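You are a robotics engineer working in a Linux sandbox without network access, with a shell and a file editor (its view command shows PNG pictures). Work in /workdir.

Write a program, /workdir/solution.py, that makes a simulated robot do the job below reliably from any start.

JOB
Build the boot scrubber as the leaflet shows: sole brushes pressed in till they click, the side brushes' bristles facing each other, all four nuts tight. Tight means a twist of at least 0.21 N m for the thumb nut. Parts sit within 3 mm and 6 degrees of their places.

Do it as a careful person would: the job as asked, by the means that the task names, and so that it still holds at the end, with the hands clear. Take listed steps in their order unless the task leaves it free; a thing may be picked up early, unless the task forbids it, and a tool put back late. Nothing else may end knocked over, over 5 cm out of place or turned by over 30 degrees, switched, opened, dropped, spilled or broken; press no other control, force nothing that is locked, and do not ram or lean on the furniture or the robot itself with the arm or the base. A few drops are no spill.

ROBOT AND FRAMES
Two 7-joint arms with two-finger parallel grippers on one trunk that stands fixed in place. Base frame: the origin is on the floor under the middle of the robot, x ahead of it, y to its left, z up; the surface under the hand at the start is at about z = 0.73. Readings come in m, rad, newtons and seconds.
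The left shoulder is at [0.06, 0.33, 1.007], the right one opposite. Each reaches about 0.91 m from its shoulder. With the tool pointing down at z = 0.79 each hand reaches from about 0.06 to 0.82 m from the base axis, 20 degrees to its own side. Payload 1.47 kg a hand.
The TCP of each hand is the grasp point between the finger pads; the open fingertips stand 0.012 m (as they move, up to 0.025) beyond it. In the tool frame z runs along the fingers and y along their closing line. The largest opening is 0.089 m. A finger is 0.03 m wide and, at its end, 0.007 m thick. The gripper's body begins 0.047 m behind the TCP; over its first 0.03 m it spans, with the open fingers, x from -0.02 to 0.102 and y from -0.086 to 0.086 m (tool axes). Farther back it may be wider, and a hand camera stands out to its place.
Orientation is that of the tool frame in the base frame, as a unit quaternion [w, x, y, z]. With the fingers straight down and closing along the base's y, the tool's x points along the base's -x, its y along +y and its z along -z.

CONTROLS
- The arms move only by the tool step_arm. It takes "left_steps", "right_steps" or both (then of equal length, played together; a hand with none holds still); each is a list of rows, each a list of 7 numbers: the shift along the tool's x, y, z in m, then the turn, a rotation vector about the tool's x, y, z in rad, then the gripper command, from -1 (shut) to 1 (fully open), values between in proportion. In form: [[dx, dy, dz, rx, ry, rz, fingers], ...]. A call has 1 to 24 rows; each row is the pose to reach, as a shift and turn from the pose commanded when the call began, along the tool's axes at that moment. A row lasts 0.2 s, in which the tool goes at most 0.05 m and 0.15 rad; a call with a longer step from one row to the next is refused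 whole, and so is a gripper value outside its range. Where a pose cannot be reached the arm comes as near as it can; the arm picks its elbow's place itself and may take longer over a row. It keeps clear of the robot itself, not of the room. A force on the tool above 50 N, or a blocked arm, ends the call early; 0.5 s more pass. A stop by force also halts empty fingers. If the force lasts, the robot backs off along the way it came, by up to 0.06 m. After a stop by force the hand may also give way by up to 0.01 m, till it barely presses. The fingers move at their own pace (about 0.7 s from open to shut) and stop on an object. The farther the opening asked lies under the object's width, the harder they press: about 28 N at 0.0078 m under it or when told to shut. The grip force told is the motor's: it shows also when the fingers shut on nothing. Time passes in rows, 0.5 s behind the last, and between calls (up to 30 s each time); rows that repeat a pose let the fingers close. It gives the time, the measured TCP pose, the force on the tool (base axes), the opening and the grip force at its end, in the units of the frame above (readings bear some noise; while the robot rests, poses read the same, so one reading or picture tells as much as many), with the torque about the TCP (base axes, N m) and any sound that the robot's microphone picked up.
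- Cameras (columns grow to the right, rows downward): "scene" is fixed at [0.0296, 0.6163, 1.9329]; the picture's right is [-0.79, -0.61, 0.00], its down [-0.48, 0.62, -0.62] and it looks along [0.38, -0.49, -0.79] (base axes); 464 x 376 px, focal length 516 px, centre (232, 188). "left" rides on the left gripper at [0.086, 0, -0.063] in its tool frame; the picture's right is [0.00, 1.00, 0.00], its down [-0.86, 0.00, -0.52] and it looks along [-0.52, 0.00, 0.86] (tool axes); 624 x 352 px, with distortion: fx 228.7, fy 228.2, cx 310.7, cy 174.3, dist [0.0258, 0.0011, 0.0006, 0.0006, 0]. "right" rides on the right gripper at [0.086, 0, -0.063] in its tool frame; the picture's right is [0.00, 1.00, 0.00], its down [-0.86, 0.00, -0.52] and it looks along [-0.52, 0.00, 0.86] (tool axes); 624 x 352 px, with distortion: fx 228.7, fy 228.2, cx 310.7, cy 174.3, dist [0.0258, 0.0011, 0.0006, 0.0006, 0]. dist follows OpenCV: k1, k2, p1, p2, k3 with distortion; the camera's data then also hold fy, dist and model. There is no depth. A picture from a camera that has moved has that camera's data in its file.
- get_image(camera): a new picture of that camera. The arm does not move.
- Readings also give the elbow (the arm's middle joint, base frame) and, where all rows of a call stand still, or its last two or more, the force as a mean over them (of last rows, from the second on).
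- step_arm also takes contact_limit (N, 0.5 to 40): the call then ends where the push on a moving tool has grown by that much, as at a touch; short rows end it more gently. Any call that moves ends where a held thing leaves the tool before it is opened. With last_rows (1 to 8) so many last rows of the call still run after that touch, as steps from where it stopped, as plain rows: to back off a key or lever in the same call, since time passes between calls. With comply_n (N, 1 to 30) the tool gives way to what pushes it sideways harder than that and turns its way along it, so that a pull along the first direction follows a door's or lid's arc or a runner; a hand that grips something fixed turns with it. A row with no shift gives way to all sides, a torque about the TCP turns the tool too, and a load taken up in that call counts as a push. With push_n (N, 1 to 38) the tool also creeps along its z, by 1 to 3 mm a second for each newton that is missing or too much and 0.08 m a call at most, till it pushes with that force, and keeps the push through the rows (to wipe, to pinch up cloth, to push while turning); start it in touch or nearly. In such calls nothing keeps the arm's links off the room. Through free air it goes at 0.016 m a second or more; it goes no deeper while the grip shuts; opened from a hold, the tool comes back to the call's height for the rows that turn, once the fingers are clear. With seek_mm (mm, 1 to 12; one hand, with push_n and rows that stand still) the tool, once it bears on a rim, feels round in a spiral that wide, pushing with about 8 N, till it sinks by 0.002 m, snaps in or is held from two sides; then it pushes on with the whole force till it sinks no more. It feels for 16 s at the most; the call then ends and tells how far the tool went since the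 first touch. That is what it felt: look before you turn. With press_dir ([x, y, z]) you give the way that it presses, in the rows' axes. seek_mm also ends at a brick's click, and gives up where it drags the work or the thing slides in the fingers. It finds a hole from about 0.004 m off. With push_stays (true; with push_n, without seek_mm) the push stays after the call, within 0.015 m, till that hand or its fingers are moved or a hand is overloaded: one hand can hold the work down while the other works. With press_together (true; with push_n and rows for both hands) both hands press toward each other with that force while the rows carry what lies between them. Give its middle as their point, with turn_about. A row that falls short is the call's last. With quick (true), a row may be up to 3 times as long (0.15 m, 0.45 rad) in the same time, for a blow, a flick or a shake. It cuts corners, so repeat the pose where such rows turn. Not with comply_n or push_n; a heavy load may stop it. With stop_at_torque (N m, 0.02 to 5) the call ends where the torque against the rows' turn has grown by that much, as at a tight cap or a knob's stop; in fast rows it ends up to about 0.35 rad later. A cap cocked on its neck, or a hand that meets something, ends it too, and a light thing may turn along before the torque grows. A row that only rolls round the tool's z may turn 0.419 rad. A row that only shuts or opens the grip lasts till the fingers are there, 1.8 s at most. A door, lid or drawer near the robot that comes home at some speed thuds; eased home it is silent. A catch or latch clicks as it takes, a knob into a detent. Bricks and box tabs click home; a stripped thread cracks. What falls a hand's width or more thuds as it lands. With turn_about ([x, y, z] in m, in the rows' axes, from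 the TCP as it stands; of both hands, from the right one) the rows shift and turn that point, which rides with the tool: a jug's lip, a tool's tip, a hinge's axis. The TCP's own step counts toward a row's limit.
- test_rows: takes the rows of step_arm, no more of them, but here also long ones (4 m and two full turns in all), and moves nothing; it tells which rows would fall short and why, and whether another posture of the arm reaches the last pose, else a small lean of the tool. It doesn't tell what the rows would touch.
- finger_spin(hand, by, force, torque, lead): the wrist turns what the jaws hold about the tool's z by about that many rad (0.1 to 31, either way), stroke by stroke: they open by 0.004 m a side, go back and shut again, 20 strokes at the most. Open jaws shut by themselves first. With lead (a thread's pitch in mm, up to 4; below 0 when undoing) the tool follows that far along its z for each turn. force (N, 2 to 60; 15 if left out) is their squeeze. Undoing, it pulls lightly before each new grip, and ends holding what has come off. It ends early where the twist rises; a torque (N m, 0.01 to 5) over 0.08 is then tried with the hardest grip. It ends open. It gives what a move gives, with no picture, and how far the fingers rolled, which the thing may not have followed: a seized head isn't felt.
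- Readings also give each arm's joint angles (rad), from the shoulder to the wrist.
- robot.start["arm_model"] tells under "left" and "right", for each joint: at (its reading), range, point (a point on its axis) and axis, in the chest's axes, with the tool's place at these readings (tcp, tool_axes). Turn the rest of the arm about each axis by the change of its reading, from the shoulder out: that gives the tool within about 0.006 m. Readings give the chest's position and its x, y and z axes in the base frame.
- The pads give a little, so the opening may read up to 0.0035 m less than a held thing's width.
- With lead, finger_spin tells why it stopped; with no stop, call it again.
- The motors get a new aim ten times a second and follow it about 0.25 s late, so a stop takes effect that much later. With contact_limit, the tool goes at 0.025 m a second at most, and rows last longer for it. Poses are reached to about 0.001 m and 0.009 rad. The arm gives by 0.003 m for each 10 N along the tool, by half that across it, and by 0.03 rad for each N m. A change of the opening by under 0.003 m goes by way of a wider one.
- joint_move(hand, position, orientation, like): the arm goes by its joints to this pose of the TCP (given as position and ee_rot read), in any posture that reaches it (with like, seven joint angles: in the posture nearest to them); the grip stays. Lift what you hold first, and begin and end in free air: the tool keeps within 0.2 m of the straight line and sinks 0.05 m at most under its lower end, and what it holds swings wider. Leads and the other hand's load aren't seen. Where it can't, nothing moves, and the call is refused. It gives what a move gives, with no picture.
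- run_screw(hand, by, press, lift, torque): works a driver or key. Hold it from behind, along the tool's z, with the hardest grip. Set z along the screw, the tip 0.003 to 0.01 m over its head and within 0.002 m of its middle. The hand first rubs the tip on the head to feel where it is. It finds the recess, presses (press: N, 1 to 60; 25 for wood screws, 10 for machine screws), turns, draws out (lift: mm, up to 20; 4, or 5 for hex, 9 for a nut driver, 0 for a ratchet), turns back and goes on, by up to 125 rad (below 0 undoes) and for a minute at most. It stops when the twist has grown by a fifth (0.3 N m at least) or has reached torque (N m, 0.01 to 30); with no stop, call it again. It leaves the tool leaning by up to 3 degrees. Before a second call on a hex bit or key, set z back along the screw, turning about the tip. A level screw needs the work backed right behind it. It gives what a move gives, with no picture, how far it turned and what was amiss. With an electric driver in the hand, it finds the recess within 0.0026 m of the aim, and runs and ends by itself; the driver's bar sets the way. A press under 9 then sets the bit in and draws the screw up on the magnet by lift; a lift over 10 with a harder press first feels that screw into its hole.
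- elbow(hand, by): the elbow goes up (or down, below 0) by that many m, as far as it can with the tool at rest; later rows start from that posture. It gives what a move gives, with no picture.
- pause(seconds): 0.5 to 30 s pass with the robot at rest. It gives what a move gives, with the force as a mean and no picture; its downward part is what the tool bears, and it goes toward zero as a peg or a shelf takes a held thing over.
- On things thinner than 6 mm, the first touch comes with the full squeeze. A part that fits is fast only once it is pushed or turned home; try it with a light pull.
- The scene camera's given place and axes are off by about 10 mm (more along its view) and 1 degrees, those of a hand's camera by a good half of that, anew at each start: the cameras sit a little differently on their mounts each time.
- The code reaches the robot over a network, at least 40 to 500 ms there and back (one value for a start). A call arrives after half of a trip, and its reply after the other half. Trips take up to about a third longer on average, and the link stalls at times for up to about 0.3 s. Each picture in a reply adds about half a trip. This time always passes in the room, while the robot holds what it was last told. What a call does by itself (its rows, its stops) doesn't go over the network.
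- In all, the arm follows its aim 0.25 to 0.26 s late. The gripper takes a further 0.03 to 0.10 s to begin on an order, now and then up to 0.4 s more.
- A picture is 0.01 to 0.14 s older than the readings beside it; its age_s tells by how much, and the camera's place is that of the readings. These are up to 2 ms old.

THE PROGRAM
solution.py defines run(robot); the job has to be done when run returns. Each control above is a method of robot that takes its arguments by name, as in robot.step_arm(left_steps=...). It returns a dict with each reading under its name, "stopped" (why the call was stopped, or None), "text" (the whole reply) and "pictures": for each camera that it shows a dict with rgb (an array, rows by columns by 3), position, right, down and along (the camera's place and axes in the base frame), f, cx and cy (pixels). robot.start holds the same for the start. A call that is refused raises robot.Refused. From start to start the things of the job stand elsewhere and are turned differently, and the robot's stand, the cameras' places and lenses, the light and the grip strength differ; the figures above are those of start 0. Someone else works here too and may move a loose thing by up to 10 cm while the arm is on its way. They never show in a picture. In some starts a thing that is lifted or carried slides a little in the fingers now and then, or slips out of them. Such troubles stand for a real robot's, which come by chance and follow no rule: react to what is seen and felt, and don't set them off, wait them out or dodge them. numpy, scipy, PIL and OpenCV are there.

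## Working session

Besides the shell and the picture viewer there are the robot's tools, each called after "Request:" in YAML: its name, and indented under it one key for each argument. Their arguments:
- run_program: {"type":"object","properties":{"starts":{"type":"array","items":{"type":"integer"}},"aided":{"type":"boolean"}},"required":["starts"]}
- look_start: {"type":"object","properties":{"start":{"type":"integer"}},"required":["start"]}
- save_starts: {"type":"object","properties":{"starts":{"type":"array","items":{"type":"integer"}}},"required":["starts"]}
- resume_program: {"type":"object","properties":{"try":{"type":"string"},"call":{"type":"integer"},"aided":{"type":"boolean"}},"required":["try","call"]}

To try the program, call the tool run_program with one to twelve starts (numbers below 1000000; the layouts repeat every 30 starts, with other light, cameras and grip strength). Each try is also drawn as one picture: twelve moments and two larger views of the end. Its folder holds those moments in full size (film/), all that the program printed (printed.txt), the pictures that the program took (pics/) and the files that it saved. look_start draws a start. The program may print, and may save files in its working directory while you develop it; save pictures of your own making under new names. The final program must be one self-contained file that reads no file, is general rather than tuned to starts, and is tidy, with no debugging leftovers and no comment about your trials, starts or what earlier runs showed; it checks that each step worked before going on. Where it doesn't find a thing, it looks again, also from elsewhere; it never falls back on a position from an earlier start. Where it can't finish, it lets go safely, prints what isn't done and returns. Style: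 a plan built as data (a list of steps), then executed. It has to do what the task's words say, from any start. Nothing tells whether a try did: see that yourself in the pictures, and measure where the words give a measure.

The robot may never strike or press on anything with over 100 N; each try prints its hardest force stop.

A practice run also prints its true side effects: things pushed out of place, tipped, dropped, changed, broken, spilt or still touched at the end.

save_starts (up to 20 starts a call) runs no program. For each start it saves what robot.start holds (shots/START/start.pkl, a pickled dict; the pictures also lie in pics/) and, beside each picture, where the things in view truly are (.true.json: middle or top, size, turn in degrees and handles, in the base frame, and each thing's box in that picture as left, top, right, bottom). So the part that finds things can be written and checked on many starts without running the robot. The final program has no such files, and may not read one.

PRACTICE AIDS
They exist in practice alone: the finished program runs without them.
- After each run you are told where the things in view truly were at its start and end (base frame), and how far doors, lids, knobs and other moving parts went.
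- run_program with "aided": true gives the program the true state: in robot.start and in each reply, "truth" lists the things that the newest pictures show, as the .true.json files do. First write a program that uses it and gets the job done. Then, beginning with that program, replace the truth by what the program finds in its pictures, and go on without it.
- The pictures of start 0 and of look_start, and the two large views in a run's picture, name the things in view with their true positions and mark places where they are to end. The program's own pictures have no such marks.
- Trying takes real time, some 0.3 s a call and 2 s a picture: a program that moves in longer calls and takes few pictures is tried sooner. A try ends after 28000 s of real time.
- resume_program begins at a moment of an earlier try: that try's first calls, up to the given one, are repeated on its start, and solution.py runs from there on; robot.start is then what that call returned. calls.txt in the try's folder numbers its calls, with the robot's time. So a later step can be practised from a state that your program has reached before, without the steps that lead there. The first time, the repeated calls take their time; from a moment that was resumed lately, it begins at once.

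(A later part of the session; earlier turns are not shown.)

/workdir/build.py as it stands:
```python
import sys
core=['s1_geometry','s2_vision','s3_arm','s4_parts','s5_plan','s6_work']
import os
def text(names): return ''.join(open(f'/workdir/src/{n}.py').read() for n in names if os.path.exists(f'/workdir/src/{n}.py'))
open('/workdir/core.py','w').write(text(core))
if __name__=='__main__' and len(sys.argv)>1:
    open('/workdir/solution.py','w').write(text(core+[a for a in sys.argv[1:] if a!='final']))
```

```bash
cd /workdir; cat src/s2_vision.py src/s4_parts.py
```

```text
# ----------------------------------------------------------------------------------- vision

BOARD_BLUE = np.array([88, 108, 136], np.float32)
ZOOM = 4


def finer(grid):
    return cv2.resize(grid.astype(np.float32), None, fx=ZOOM, fy=ZOOM)


class View:
    """A picture from a hand's camera, with what the robot itself hides in it."""

    def __init__(self, arm, picture, robot_solids):
        self.arm, self.raw, self.blockers = arm, np.asarray(picture['rgb'], np.float32), robot_solids
        axes = Rotation.from_matrix(np.c_[picture['right'], picture['down'], picture['along']]).as_matrix()
        self.stated = pose(picture['position'], axes) @ inverse(CAMERA)
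        self.offset = arm.pose[:3, 3] - self.stated[:3, 3]
        self.focal = np.array([picture['f'], picture['fy']])
        self.centre = np.array([picture['cx'], picture['cy']]) - 0.5
        self.lens = picture['dist']

    @property
    def tool(self):
        return shifted(self.stated, self.arm.bias)

    @property
    def camera(self):
        return self.tool @ self.arm.mount

    def project(self, points):
        """Pixels of the points, and whether each lies within the picture."""
        local = carry(inverse(self.camera), points)
        x, y = np.moveaxis(local[..., :2] / np.maximum(local[..., 2:], 1e-3), -1, 0)
        k1, k2, p1, p2, _ = self.lens
        square = x * x + y * y
        radial = 1 + square * (k1 + k2 * square)
        bent = np.stack([x * radial + 2 * p1 * x * y + p2 * (square + 2 * x * x),
                         y * radial + 2 * p2 * x * y + p1 * (square + 2 * y * y)], -1)
        pixels = np.clip(bent * self.focal + self.centre, -1e4, 1e4)
        inside = (local[..., 2] > 0.015) & ((pixels > 2) & (pixels < np.array(self.raw.shape[1::-1]) - 3)).all(-1)
        return pixels, inside

    def colours(self, pixels):
        return cv2.remap(self.raw, pixels.astype(np.float32), None, cv2.INTER_LINEAR,
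                         borderMode=cv2.BORDER_REPLICATE) * self.arm.gain

    def from_above(self, grid):
        """The picture laid on a grid of points, made finer by ZOOM, and how much each cell counts."""
        pixels, seen = self.project(grid)
        eye = self.camera[:3, 3]
        seen[seen] = ~self.blockers.grown(0.003).hide(eye, grid[seen])
        weight = cv2.erode((seen * ramp(length(grid - eye), 0.6, 0.4)).astype(np.float32), np.ones((3, 3)))
        return self.colours(finer(pixels)), finer(weight)

    def match(self, edges, frame, reach, own=Solids(), others=Solids()):
        """Seeks the model's visible edges in the picture, `reach` metres to either side.

        Returns the edge points, the pixels that each moves across its edge per metre, the offsets
        found in pixels (nan where there is no edge) and the weights.
        """
        eye = self.camera[:3, 3]
        points = carry(frame, edges[:, :3])
        tangent, out, first, second = np.moveaxis(edges[:, 3:15].reshape(-1, 4, 3) @ frame[:3, :3].T, 1, 0)
        sight = unit(eye - points)
        front, back = (first * sight).sum(1), (second * sight).sum(1)
        pixels, inside = self.project(points)
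        crease, lighter = edges[:, 20] > 0, first[:, 2] - second[:, 2]
        shows = np.where(crease, (np.minimum(front, back) > 0.2) & (np.abs(lighter) > 0.6),
                         np.where(second.any(1), front * back < 0, front > 0.2))
        index = np.flatnonzero(inside & shows)
        outside = points[index] + 0.0015 * out[index] + 0.002 * sight[index]
        out = np.where(crease[:, None], (second - first) * lighter[:, None], out)
        index = index[~(self.blockers.grown(0.0015) + others + own.at(frame).grown(-0.0005)).hide(eye, outside)]
        if not len(index):
            return np.zeros((0, 3)), np.zeros((0, 3)), np.zeros(0), np.zeros(0)
        points, pixels = points[index], pixels[index]
        rates = np.stack([self.project(points + 1e-4 * axis)[0] - pixels for axis in np.eye(3)], -1) / 1e-4
        along = np.einsum('nij,nj->ni', rates, tangent[index])
        normal = unit(along[:, ::-1] * [1, -1])
        normal *= np.sign(np.einsum('ni,nij,nj->n', normal, rates, out[index]))[:, None]
        rates = np.einsum('ni,nij->nj', normal, rates)

        spread = np.clip(reach * length(rates), 1.5, 14)
        steps = np.arange(-np.ceil(spread.max()) - 3, np.ceil(spread.max()) + 3.1, 0.5)
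        colours = self.colours(pixels[:, None] + steps[None, :, None] * normal[:, None])
        profile = (colours * edges[index, None, 15:18]).sum(2) * (350 / (colours.sum(2) + 60)) ** edges[index, 18:19]
        drop = -5 * ndimage.gaussian_filter1d(profile, 1.4, axis=1, order=1)
        peaks = (drop > np.roll(drop, 1, 1)) & (drop >= np.roll(drop, -1, 1)) & (np.abs(steps) <= spread[:, None])
        merit = np.where(peaks, drop * np.exp(-0.7 * (steps / spread[:, None]) ** 2), 0)
        rows, best = np.arange(len(index)), np.clip(merit.argmax(1), 1, len(steps) - 2)
        before, top, after = (drop[rows, best + k] for k in (-1, 0, 1))
        offsets = steps[best] + 0.25 * (before - after) / np.minimum(before - 2 * top + after, -1e-6)
        offsets[(merit[rows, best] <= 0) | (top < 11)] = np.nan
        weights = edges[index, 19] * np.minimum(length(along) / 500, 1)
        return points, rates, offsets, weights


def twist_rates(points, rates, centre):
    return np.c_[rates, np.cross(points - centre, rates)]


def robust_step(jacobian, offsets, weights, scale, stiffness, pull):
    """A least-squares step that ignores outliers and is drawn toward `pull` by `stiffness`."""
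    found = ~np.isnan(offsets)
    jacobian, offsets, weights = jacobian[found], offsets[found], weights[found]
    step = np.zeros(len(pull))
    for _ in range(4):
        trust = weights / (1 + ((offsets - jacobian @ step) / scale) ** 2)
        weighted = jacobian.T * trust
        step = np.linalg.solve(weighted @ jacobian + stiffness, weighted @ offsets + stiffness @ pull)
    return step


def stiffness_of(spreads, axes=np.eye(3)):
    """How firmly a pose is known: three shifts and three turns along the given axes."""
    both = np.kron(np.eye(2), axes)
    return both @ np.diag(np.array(spreads, float) ** -2) @ both.T


def agreement(offsets, weights):
    """The share of the expected edges that the pictures show, and how many were expected."""
    close = np.nan_to_num(np.exp(-0.5 * (offsets / 0.8) ** 2))
    return float(close @ weights / (weights.sum() + 2)), float(weights.sum())


def fit(views, edges, frame, centre, stiffness, reaches, own=Solids(), others=Solids()):
    """Moves a model onto its edges in the pictures. Returns its pose, agreement and evidence."""
    start = frame

    def matches(reach):
        return [np.concatenate(column) for column in zip(*(v.match(edges, frame, reach, own, others) for v in views))]

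    for reach in reaches:
        points, rates, offsets, weights = matches(reach)
        middle = carry(frame, centre)
        pull = np.r_[carry(start, centre) - middle, turn_of(start[:3, :3] @ frame[:3, :3].T)]
        step = robust_step(twist_rates(points, rates, middle), offsets, weights, max(0.5, 350 * reach), stiffness, pull)
        frame = twisted(frame, step, middle)
    return (frame, *agreement(*matches(0.002)[2:]))


def level_grid(frame, xs, ys, z, pitch):
    x, y = np.meshgrid(*(np.mean(ends) + pitch * np.arange(-count, count + 1) for ends in (xs, ys)
                         for count in [round(np.ptp(ends) / pitch / 2)]), indexing='ij')
    return carry(frame, np.stack([x, y, np.full(x.shape, z)], -1))


def channels(rgb):
    return (*np.moveaxis(rgb, -1, 0), rgb.sum(-1) + 30)


def is_green(rgb):
    red, green, blue, total = channels(rgb)
    return ramp((green - red) / total, 0.05, 0.09) * ramp((green - blue) / total, 0.0, 0.04)


def white_balance(views):
    """The gains that give the work board its usual blue."""
    pixels = np.concatenate([view.raw.reshape(-1, 3) for view in views])
    red, green, blue = pixels.T
    board = (blue > 1.12 * green) & (blue > 1.3 * red) & (blue > 50)
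    return BOARD_BLUE / np.median(pixels[board], 0) if board.sum() > 2000 else np.ones(3, np.float32)


def consensus(views, grid, test):
    """For each cell of the finer grid, the share of the pictures in which it passes a colour test."""
    votes, count = 0, 0
    for view in views:
        rgb, weight = view.from_above(grid)
        if weight.any():
            votes, count = votes + test(rgb) * weight, count + weight
    return votes / np.maximum(count, 0.5) + np.zeros_like(finer(grid)[..., 0])


def stencil(solids, yaw, reach, pitch):
    """A filter that averages over the footprint of some solids."""
    points = level_grid(spin(-yaw * Z), span(reach), span(reach), 0, pitch)
    inside = ramp(solids.distance(points.reshape(-1, 3)), pitch / 2, -pitch / 2).reshape(points.shape[:2])
    return (inside / inside.sum()).astype(np.float32)


def best_match(picture, grid, filters):
    """For each cell the best score among filters for several yaws, and that yaw's frames."""
    scores = np.stack([cv2.filter2D(picture, -1, kernel, borderType=cv2.BORDER_CONSTANT) for kernel in filters.values()])
    cells, yaws = finer(grid), np.array(list(filters))[scores.argmax(0)]
    return scores.max(0), lambda index: pose(cells[index], turn(yaws[index] * Z))


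def peak(score):
    return np.unravel_index(score.argmax(), score.shape)


def find_plate(views):
    """The station's frame, roughly, from the base's green plate; None if that is not in view."""
    pitch, plate = 0.004, box(*PLATE_SPAN, span(1))
    grid = level_grid(np.eye(4), (0.1, 1.0), span(0.6), PLATE, ZOOM * pitch)
    score, frame = best_match(consensus(views, grid, lambda rgb: is_green(rgb) - 0.4), grid,
                              {yaw: stencil(plate, yaw, 0.19, pitch) for yaw in np.linspace(-0.4, 0.4, 21)})
    return shifted(frame(peak(score)), -PLATE * Z) if score.max() > 0.2 else None


def find_brackets(view, station):
    """The station's frame shifted and turned so that the base's bright brackets match one picture."""
    pitch, walls = 0.001, bundle(box(*wall, span(1)) for wall in POCKET_WALLS)
    grid = level_grid(np.eye(4), span(0.12), span(0.104), POCKET_TOP, ZOOM * pitch)
    rgb, weight = view.from_above(carry(station, grid))
    white = rgb.min(2)
    score, frame = best_match(np.clip(white - cv2.GaussianBlur(white, (0, 0), 4), -40, 40) * weight, grid,
                              {yaw: stencil(walls, yaw, 0.09, pitch) for yaw in np.linspace(-0.06, 0.06, 7)})
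    score[length(finer(grid)[..., :2]) > 0.03] = -np.inf
    return station @ shifted(frame(peak(score)), -POCKET_TOP * Z)


def adjust(arm, views, guesses, station, reach, scale, firmness):
    """One joint step for the station's frame and the camera's mount. Returns the new frame."""
    blocks = []
    for view, guess in zip(views, guesses):
        points, rates, offsets, weights = view.match(BASE_EDGES, guess, reach, others=STUD_SOLIDS.at(guess))
        offsets = offsets + (rates * (points - carry(station @ inverse(guess), points))).sum(1)
        own_axes = np.kron(np.eye(2), view.camera[:3, :3])
        blocks.append((np.c_[twist_rates(points, rates, station[:3, 3]),
                             -twist_rates(points, rates, view.camera[:3, 3]) @ own_axes], offsets, weights))
    stiffness = firmness * np.diag(np.array([1, 1, 1e-6, 1e-6, 1e-6, 1] + [0.005] * 3 + [0.007] * 3) ** -2.0)
    drift = inverse(arm.mount) @ CAMERA
    step = robust_step(*map(np.concatenate, zip(*blocks)), scale, stiffness,
                       np.r_[np.zeros(6), drift[:3, 3], turn_of(drift)])
    arm.mount = arm.mount @ pose(step[6:9], turn(step[9:]))
    return twisted(station, step[:6], station[:3, 3])


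def calibrate(arm, close_views, other_views, station):
    """Fits the camera's mount and the station's frame together. Returns the frame."""
    arm.gain = white_balance(close_views)
    arm.mount, arm.bias = CAMERA.copy(), np.mean([view.offset for view in close_views + other_views], 0)
    guesses = [find_brackets(view, station) for view in close_views]
    station = pose(np.median([guess[:3, 3] for guess in guesses], 0),
                   turn(np.median([turn_of(guess) for guess in guesses], 0)))
    station = adjust(arm, close_views, guesses, station, 0.003, 5, 100)
    for reach in (0.003, 0.002):
        station = adjust(arm, close_views, [station] * len(close_views), station, reach, 1.5, 100)
    views = close_views + other_views
    for reach in (0.003, 0.003, 0.002, 0.0015, 0.001):
        station = adjust(arm, views, [station] * len(views), station, reach, 400 * reach, 3)
    return station


# ------------------------------------------------------------------------ finding the parts

def is_red(rgb):
    red, green, _, total = channels(rgb)
    return ramp((red - green) / total, 0.16, 0.22) * ramp(red, 95, 125)


def is_brown(rgb):
    red, green, _, total = channels(rgb)
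    return ramp((red - green) / total, 0.04, 0.08) * ramp(green, 75, 55) * ramp(red, 135, 110)


def is_black(rgb):
    red, green, blue, total = channels(rgb)
    return ramp(total, 200, 140) * ramp(np.abs(red - blue) / total, 0.12, 0.07) * ramp((green - red) / total, 0.07, 0.04)


def is_wood(rgb):
    return ramp(rgb[..., 0] - rgb[..., 2], 20, 120)


def is_white(rgb):
    red, _, blue, total = channels(rgb)
    return ramp(rgb.min(-1), 110, 150) * ramp(np.abs(red - blue) / total, 0.09, 0.05)


@dataclass(eq=False)
class Sign:
    """A patch of colour that gives a part away, and the ways in which the part may rest there."""
    kind: Kind
    test: object
    patch: Solids
    spot: tuple
    height: float
    rests: list
    least: float


def rests(rolls, turns):
    return [turn(2 * np.pi * k / turns * Z) @ turn(np.radians(roll) * X) for roll in rolls for k in range(turns)]


def strip(half_length, half_width):
    return box(span(half_length), span(half_width), span(1))


SIGNS = [
    Sign(SOLE, is_brown, strip(0.057, 0.016), (0, 0, 0.029), 0.028, rests([0], 1) + rests([90], 2), 0.3),
    Sign(SIDE, is_black, strip(0.085, 0.012), (0, 0.025, 0.02), 0.025, rests([0, 90], 2), 0.15),
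    Sign(SIDE, is_wood, strip(0.095, 0.013), (0, 0, 0.04), 0.04, rests([0], 2), 0.1),
    Sign(BAR, is_white, strip(0.07, 0.003), (0, 0, 0.047), 0.047, rests([0], 1), 0.3),
    Sign(SLEEVE, is_white, cylinder(0.01, span(1)), (0, 0, 0.045), 0.045, rests([0], 1), 0.25),
    Sign(NUT, is_red, cylinder(0.013, span(1)), (0, 0, 0.0105), 0.012, rests([0, 180], 1) + rests([25], 6) + rests([65, 90], 10), 0.15)]
ON_FLOOR = stiffness_of([0.01, 0.01, 1e-6, 1e-6, 1e-6, 0.1])


@dataclass(eq=False)
class Part:
    kind: Kind
    pose: np.ndarray
    score: float = 0.0

    @property
    def middle(self):
        return carry(self.pose, self.kind.middle)

    @property
    def solids(self):
        return self.kind.solids.at(self.pose)

    @property
    def tilt(self):
        return angle(self.pose[:3, 2], Z)

    def refit(self, views, stiffness, reaches, others):
        kind = self.kind
        frame, score, _ = fit(views, kind.edges, self.pose, kind.middle, stiffness, reaches, kind.solids,
                              others.near(self.middle, 0.2))
        return Part(kind, frame, score)


def floor_height(station, points):
    local = carry(inverse(station), points)
    height = np.full(local.shape[:-1], TABLE)
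    for (xs, ys), level in ((BOARD_SPAN, BOARD), (PLATE_SPAN, PLATE)):
        height[(local[..., 0] > xs[0]) & (local[..., 0] < xs[1]) & (np.abs(local[..., 1]) < ys[1])] = level
    return height


def best_views(views, point, count):
    """The nearest pictures that show a point."""
    showing = [view for view in views if view.project(point[None])[1][0]
               and not view.blockers.hide(view.camera[:3, 3], point[None])[0]]
    return sorted(showing, key=lambda view: length(view.camera[:3, 3] - point))[:count]


def spots_of(sign, views, station):
    """Frames on the floor under the places where the sign shows best."""
    pitch, reach = 0.002, sign.patch.halves[0, 0] + 0.014
    grid = level_grid(np.eye(4), (-0.29, 0.4), span(0.62), 0, ZOOM * pitch)
    points = carry(station, grid)
    points[..., 2] = floor_height(station, points) + sign.height
    yaws = [0.0] if sign.patch.rounds[0] else np.arange(36) * np.pi / 36
    inner, outer = sign.patch, sign.patch.grown(0.008)
    share = np.prod(inner.halves[0, :2]) / np.prod(outer.halves[0, :2])
    score, frame = best_match(consensus(views, points, sign.test), grid, {
        yaw: (stencil(inner, yaw, reach, pitch) - stencil(outer, yaw, reach, pitch)) / (1 - share) for yaw in yaws})
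    cells = finer(grid)
    for _ in range(sign.kind.count + 6):
        if score.max() < sign.least:
            break
        found = frame(peak(score))
        yield station @ found, score.max()
        score[outer.at(found).grown(0.004).distance(cells.reshape(-1, 3)).reshape(score.shape) < 0] = 0


def identify(sign, spot, views, station, others):
    """The part in that pose which explains the pictures of a spot best."""
    kind, floor = sign.kind, floor_height(station, spot[:3, 3])
    views = best_views(views, spot[:3, 3] + (floor + sign.height) * Z, 6)
    if not views:
        return Part(kind, spot)
    loose = stiffness_of([0.002, 0.002, 0.001] + [0.1 if kind.is_round else 0.015] * 3)
    guesses = []
    for rest in sign.rests:
        frame = spot @ pose(rotation=rest) @ pose(-np.array(sign.spot))
        guess = Part(kind, shifted(frame, (floor - carry(frame, kind.skin)[:, 2].min()) * Z))
        guesses.append(guess.refit(views, loose, (0.008, 0.005, 0.003), others))
        if guesses[-1].score > 0.75:
            break
    guesses.sort(key=lambda guess: -guess.score)
    if guesses[0].score < 0.15:
        return guesses[0]
    if not kind.is_round and guesses[0].score < 0.7:
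        guesses[1:1] = [Part(kind, guesses[0].pose @ pose(shift * X)) for shift in span(0.018)]
    best = max((guess.refit(views, loose, (0.005, 0.003, 0.003, 0.002, 0.0015), others) for guess in guesses[:3]),
               key=lambda guess: guess.score)
    return settled(best, views, station, others)


def settled(part, views, station, others):
    """The part stood level on its floor, unless the pictures show that it leans."""
    kind, (along, _, up) = part.kind, part.pose[:3, :3].T
    if kind.is_round:
        across = unit(np.cross(Z, up)) if abs(up[2]) < 0.995 else station[:3, 1]
        across = unit(across - up * (across @ up))
        part = Part(kind, pose(part.pose[:3, 3], np.c_[np.cross(across, up), across, up]), part.score)
        along = part.pose[:3, 0]
    floor = floor_height(station, carry(part.pose, kind.skin)).max()
    if part.tilt > (0.16 if kind.is_round else 0.06) or part.middle[2] - kind.middle[2] > floor + 0.004:
        return part
    level = pose(part.middle, turn(np.arctan2(along[1], along[0]) * Z)) @ pose(-kind.middle)
    level[2, 3] = floor if abs(level[2, 3] - floor) < 0.004 else level[2, 3]
    level = Part(kind, level).refit(views, ON_FLOOR, (0.003, 0.002, 0.0015), others)
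    return level if level.score > part.score - 0.1 else part


def confirmed(part, views, station, others):
    """A part seen earlier, fitted afresh to new pictures."""
    views = best_views(views, part.middle, 6)
    if not views:
        return Part(part.kind, part.pose)
    loose = stiffness_of([0.002, 0.002, 0.001, 0.02, 0.02, 0.02])
    return settled(part.refit(views, loose, (0.004, 0.003, 0.002, 0.0015), others), views, station, others)


def overlap(first, second):
    return (first.solids.distance(carry(second.pose, second.kind.skin)) < -0.003).any() or length(
        first.middle - second.middle) < 0.012


def find_parts(kind, count, views, station, others):
    """Up to `count` parts of a kind that are not among the `others`, the best seen first."""
    found = []
    for sign in (sign for sign in SIGNS if sign.kind is kind):
        for spot, _ in spots_of(sign, views, station):
            if sum(part.score > 0.6 for part in found) >= count:
                break
            part = identify(sign, spot, views, station, others)
            rivals = [other for other in found if overlap(other, part)]
            if part.score > max([0.4] + [rival.score for rival in rivals]) and others.distance(part.middle[None])[0] > 0:
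                found = [other for other in found if other not in rivals] + [part]
    return sorted(found, key=lambda part: -part.score)[:count]


def leaflet_frame(x, y, yaw):
    return pose([x, y, TABLE], turn(yaw * Z) @ turn(LEAFLET_LEAN * Y))


def find_leaflet(views, station):
    """The leaflet that stands behind the base, from the white margins of its foot and sides."""
    def margins(out):
        half = LEAFLET_WIDTH / 2
        return ([[0, y, -out] for y in np.linspace(-half, half, 14)[1:-1]]
                + [[0, y, z] for y in span(half + out) for z in np.linspace(0.02, 0.2, 8)])

    frames = np.array([station @ leaflet_frame(*place) for place in itertools.product(
        np.arange(0.17, 0.25, 0.008), np.arange(-0.08, 0.081, 0.008), np.arange(-0.24, 0.25, 0.03))])
    points = np.array(margins(-0.006) + margins(0.006)) @ frames[:, :3, :3].swapaxes(1, 2) + frames[:, None, :3, 3]
    score = 0
    for view in views:
        pixels, seen = view.project(points)
        inside, outside = np.split(ramp(view.colours(pixels).min(-1), 90, 150), 2, axis=1)
        score = score + ((inside - outside) * np.logical_and(*np.split(seen, 2, axis=1))).sum(1)
    return LEAFLET.at(frames[score.argmax()])
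```

```bash
cd /workdir; cat src/dev_rec.py dump.py rep.py off.py; python build.py dev_rec; wc solution.py
```

```text
# ---- development only: records all calls
import pickle, time, traceback
np.set_printoptions(suppress=True, linewidth=200, precision=4)
CAP = 1400
class Rec:
    def __init__(s, robot):
        s.r = robot; s.start = robot.start; s.Refused = robot.Refused; s.log = []; s.t0 = time.time(); s.clock = 0; s.n = 0
        s.add('start', {}, robot.start)
    def add(s, name, kw, rep):
        rep = dict(rep); pics = {}; rep['aim'] = s.__dict__.get('aim')
        for k, p in (rep.get('pictures') or {}).items():
            p = dict(p); p['rgb'] = cv2.imencode('.png', np.asarray(p['rgb']))[1]; pics[k] = p
        rep['pictures'] = pics; s.log.append((name, kw, rep, time.time() - s.t0)); s.clock = rep.get('clock', s.clock)
    def note(s, *a): s.log.append(('note', a, {}, time.time() - s.t0))
    def save(s): pickle.dump(s.log, open('rec.pkl', 'wb'))
    def __getattr__(s, name):
        def f(**kw):
            s.n += 1
            if s.clock > CAP: raise RuntimeError('cap')
            try: rep = getattr(s.r, name)(**kw)
            except s.Refused as e:
                s.log.append((name, kw, {'refused': str(e), 'pictures': {}}, time.time() - s.t0)); raise
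            s.add(name, kw, rep); return rep
        return f
def plain(x):
    if isinstance(x, Part): return ('part', x.kind.name, x.pose, x.score)
    if isinstance(x, Step): return ('step', PLAN.index(x))
    if isinstance(x, Arm): return x.name
    if isinstance(x, Move): return ('move', x.arm.name, plain(x.part), x.hold, x.grasp.tool, x.opening, x.goal, x.is_final, x.cost)
    if isinstance(x, View): return 'view'
    if isinstance(x, (list, tuple)): return [plain(y) for y in x]
    return x
def state(j):
    return dict(station=j.station, leaflet=j.leaflet.frames, done=[PLAN.index(x) for x in j.done], loose=plain(j.loose), clock=j.robot.clock, n=j.robot.n,
                arms=[dict(mount=a.mount, bias=a.bias, gain=a.gain, held=plain(a.held), pose=a.pose, aim=a.aim, gap=a.gap, click=a.heard_click) for a in j.arms])
def traced(cls, name):
    f = getattr(cls, name)
    def g(self, *a, **k):
        self.robot.note('>' + name, plain(a), state(self))
        try: r = f(self, *a, **k)
        except Setback as e:
            self.robot.note('!' + name, str(e), state(self)); raise
        self.robot.note('<' + name, plain(r), state(self)); return r
    setattr(cls, name, g)
for _n in 'find_station find_loose follow_station survey circle_base tour'.split(): traced(Bench, _n)
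for _n in 'take regard set_aside lower insert on_seat tighten take_stock carry_out'.split(): traced(Job, _n)
_rows = Arm.rows
def rows(self, targets, **o):
    self.robot.aim = targets[-1]; return _rows(self, targets, **o)
Arm.rows = rows
_run = run
def run(robot):
    rec = Rec(robot)
    try: _run(rec)
    except Exception: print(traceback.format_exc()[-700:])
    finally: rec.save(); print('clock', rec.clock, 'wall', round(time.time() - rec.t0))
import pickle,sys,numpy as np
np.set_printoptions(suppress=True,linewidth=200,precision=1)
log=pickle.load(open(f'runs/{sys.argv[1]}/rec.pkl','rb')); a,b=int(sys.argv[2]),int(sys.argv[3]); n=0; arm='left'
for name,kw,rep,t in log:
    if name=='note':
        if a<=n<=b and kw[0][1:] not in('follow_station',):
            st=kw[2]; h=[x['held'] for x in st['arms'] if x['held']]
            print('   ',kw[0],kw[1] if kw[0][0]=='!' or kw[0] in('<on_seat','<lower') else '',('held %s %.2f'%(h[0][2][:3,3]*1e3,h[0][3])) if h and kw[0]=='<regard' else '')
        continue
    if name!='start': n+=1
    if not a<=n<=b: continue
    arm=kw.get('hand') or kw.get('camera') or ('left' if 'left_steps' in kw else 'right')
    if 'refused' in rep: print(n,name,'REFUSED',rep['refused']); continue
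    if name=='get_image':
        print(n,'pic',arm); continue
    ex=[l for l in rep['text'].split('\n') if not l.startswith(('clock','left_','right_','chest')) and 'joints allow' not in l]
    print(n,name[:5],arm[0],rep['clock'],np.array(rep[arm+'_position'])*1e3,'F',np.array(rep[arm+'_contact_force']),'g%.1f'%(rep[arm+'_finger_gap']*1e3),{k:v for k,v in kw.items() if k in('contact_limit','push_n','seek_mm','by')} or '',' | '.join(ex).replace('the force on the tool changed by as much as was asked','TOUCH').replace("; the commanded pose now lies on the row's line, as far along as the tool got",'')[:150])
"""replay helpers for executor logs"""
from off import *
KIND={k.name:k for k in KINDS}
def unpart(p): return None if p is None else Part(KIND[p[1]],p[2],p[3])
def events(folder):
    """yields (n, name, args, state, views so far)"""
    log=pickle.load(open(f'{folder}/rec.pkl','rb'))
    class R: start=log[0][2]
    arms=[Arm(R,n) for n in ('left','right')]; views=[]; n=0; out=[]
    for name,kw,rep,t in log:
        if name=='note':
            st=kw[2]
            for a,s in zip(arms,st['arms']): a.mount,a.bias,a.gain=s['mount'],s['bias'],s['gain']
            out.append((n,kw[0],kw[1],st,len(views))); continue
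        if name!='start': n+=1
        if 'left_position' in rep:
            for a in arms: a.read(rep)
        for a in arms:
            if a.name in rep['pictures']:
                p=dict(rep['pictures'][a.name]); p['rgb']=cv2.imdecode(p['rgb'],1)
                v=View(a,p,arms[0].solids()+arms[1].solids()); v.raw=v.raw.astype('u1'); v.truth=rep.get('truth'); v.n=n; v.gap=a.gap; v.read=a.pose; views.append(v)
    return out,views,arms
View.rgb=property(lambda v:v.raw*v.arm.gain)
_col=View.colours
def colours(self,pixels):
    return cv2.remap(self.raw.astype('f4') if self.raw.dtype==np.uint8 else self.raw,pixels.astype(np.float32),None,cv2.INTER_LINEAR,borderMode=cv2.BORDER_REPLICATE)*self.arm.gain
View.colours=colours
def true_of(v,kind,near):
    c=[t for t in v.truth or [] if t['name']==NAME[kind.name]]
    return min(c,key=lambda t:length(near-t['centre'])) if c else None
def regards(folder):
    ev,views,arms=events(folder); first=None
    for n,name,args,st,k in ev:
        if name=='<take': first=[unpart(a['held']) for a in st['arms'] if a['held']][0]
        if name=='<regard': yield views[k-1],first,[unpart(a['held']) for a in st['arms'] if a['held']][0],st
import build
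from core import *
import pickle,glob,time
from mont import mont
np.set_printoptions(suppress=True,linewidth=200,precision=4)
def load(folder):
    log=pickle.load(open(f'{folder}/rec.pkl','rb'))
    for name,kw,rep,t in log:
        for p in rep.get('pictures',{}).values(): p['rgb']=cv2.imdecode(p['rgb'],1)
    return log
def views_of(folder):
    log=load(folder)
    class R: start=log[0][2]
    arms=[Arm(R,n) for n in ('left','right')]; out=[]; tag='start'
    for i,(name,kw,rep,t) in enumerate(log):
        if name=='note': tag=kw[0]; continue
        if 'left_position' in rep:
            for a in arms: a.read(rep)
        for a in arms:
            if a.name in rep['pictures']:
                v=View(a,rep['pictures'][a.name],arms[0].solids()+arms[1].solids()); v.tag=tag; v.truth=rep.get('truth'); v.i=i; v.gap=a.gap; out.append(v)
    for a in arms:
        a.gain=white_balance([v for v in out if v.arm is a and v.tag in('cal','start')])
    View.rgb=property(lambda v:v.raw*v.arm.gain)
    return arms,out,log
def draw(v,items,scale=2,reach=.002):
    im=cv2.resize(np.clip(v.rgb,0,255).astype('u1')[...,::-1],None,fx=scale,fy=scale,interpolation=cv2.INTER_CUBIC)
    for edges,T,own,others in items:
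        P,g,o,w=v.match(edges,T,reach,own,others)
        if not len(P): continue
        for u,oo in zip(v.project(P)[0],o):
            cv2.circle(im,tuple(np.round(((u+.5)*scale-.5)*16).astype(int)),12,(0,0,255) if np.isnan(oo) else (0,255,0) if abs(oo)<1 else (0,255,255),-1,cv2.LINE_AA,4)
    return im
def wire(im,v,solids,scale=2,col=(255,0,255)):
    for F,h in zip(solids.frames,solids.halves):
        C=np.array(list(itertools.product((-1,1),repeat=3)))
        for a,b in itertools.combinations(C,2):
            if np.abs(a-b).sum()==2:
                u,ok=v.project(carry(F,np.linspace(a,b,8)*h))
                for k in range(7):
                    if ok[k] and ok[k+1]: cv2.line(im,tuple(((u[k]+.5)*scale-.5).round().astype(int)),tuple(((u[k+1]+.5)*scale-.5).round().astype(int)),col,1,cv2.LINE_AA)
    return im
def calibrated(folder):
    arms,vs,log=views_of(folder); S,M=pickle.load(open(f'{folder}/cal.pkl','rb'))
    for a,(m,b) in zip(arms,M): a.mount,a.bias=m,b
    return S,arms,vs,log
def bgr(rgb): return np.clip(rgb,0,255).astype('u1')[...,::-1].copy()
def crop(v,P,items,half=.03,size=380):
    u,ok=v.project(P[None]); u=u[0]; r=half*v.focal[0]/carry(inverse(v.camera),P)[2]; k=size/2/r
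    M=np.array([[k,0,size/2-k*u[0]],[0,k,size/2-k*u[1]]]); im=cv2.warpAffine(bgr(v.rgb),M,(size,size),flags=cv2.INTER_CUBIC)
    for edges,T,own,others in items:
        Q,g,o,w=v.match(edges,T,.002,own,others)
        if len(Q):
            for q,oo in zip(v.project(Q)[0]@M[:,:2].T+M[:,2],o):
                cv2.circle(im,tuple(np.round(q*16).astype(int)),24,(255,0,255) if np.isnan(oo) else (0,255,0) if abs(oo)<1 else (0,255,255),-1,cv2.LINE_AA,4)
    return im
NAME={'sole brush':'sole brush','mud bar':'mud bar','sleeve':'spacer sleeve','side brush':'side brush','thumb nut':'thumb nut'}
 1678  9321 78504 solution.py
```

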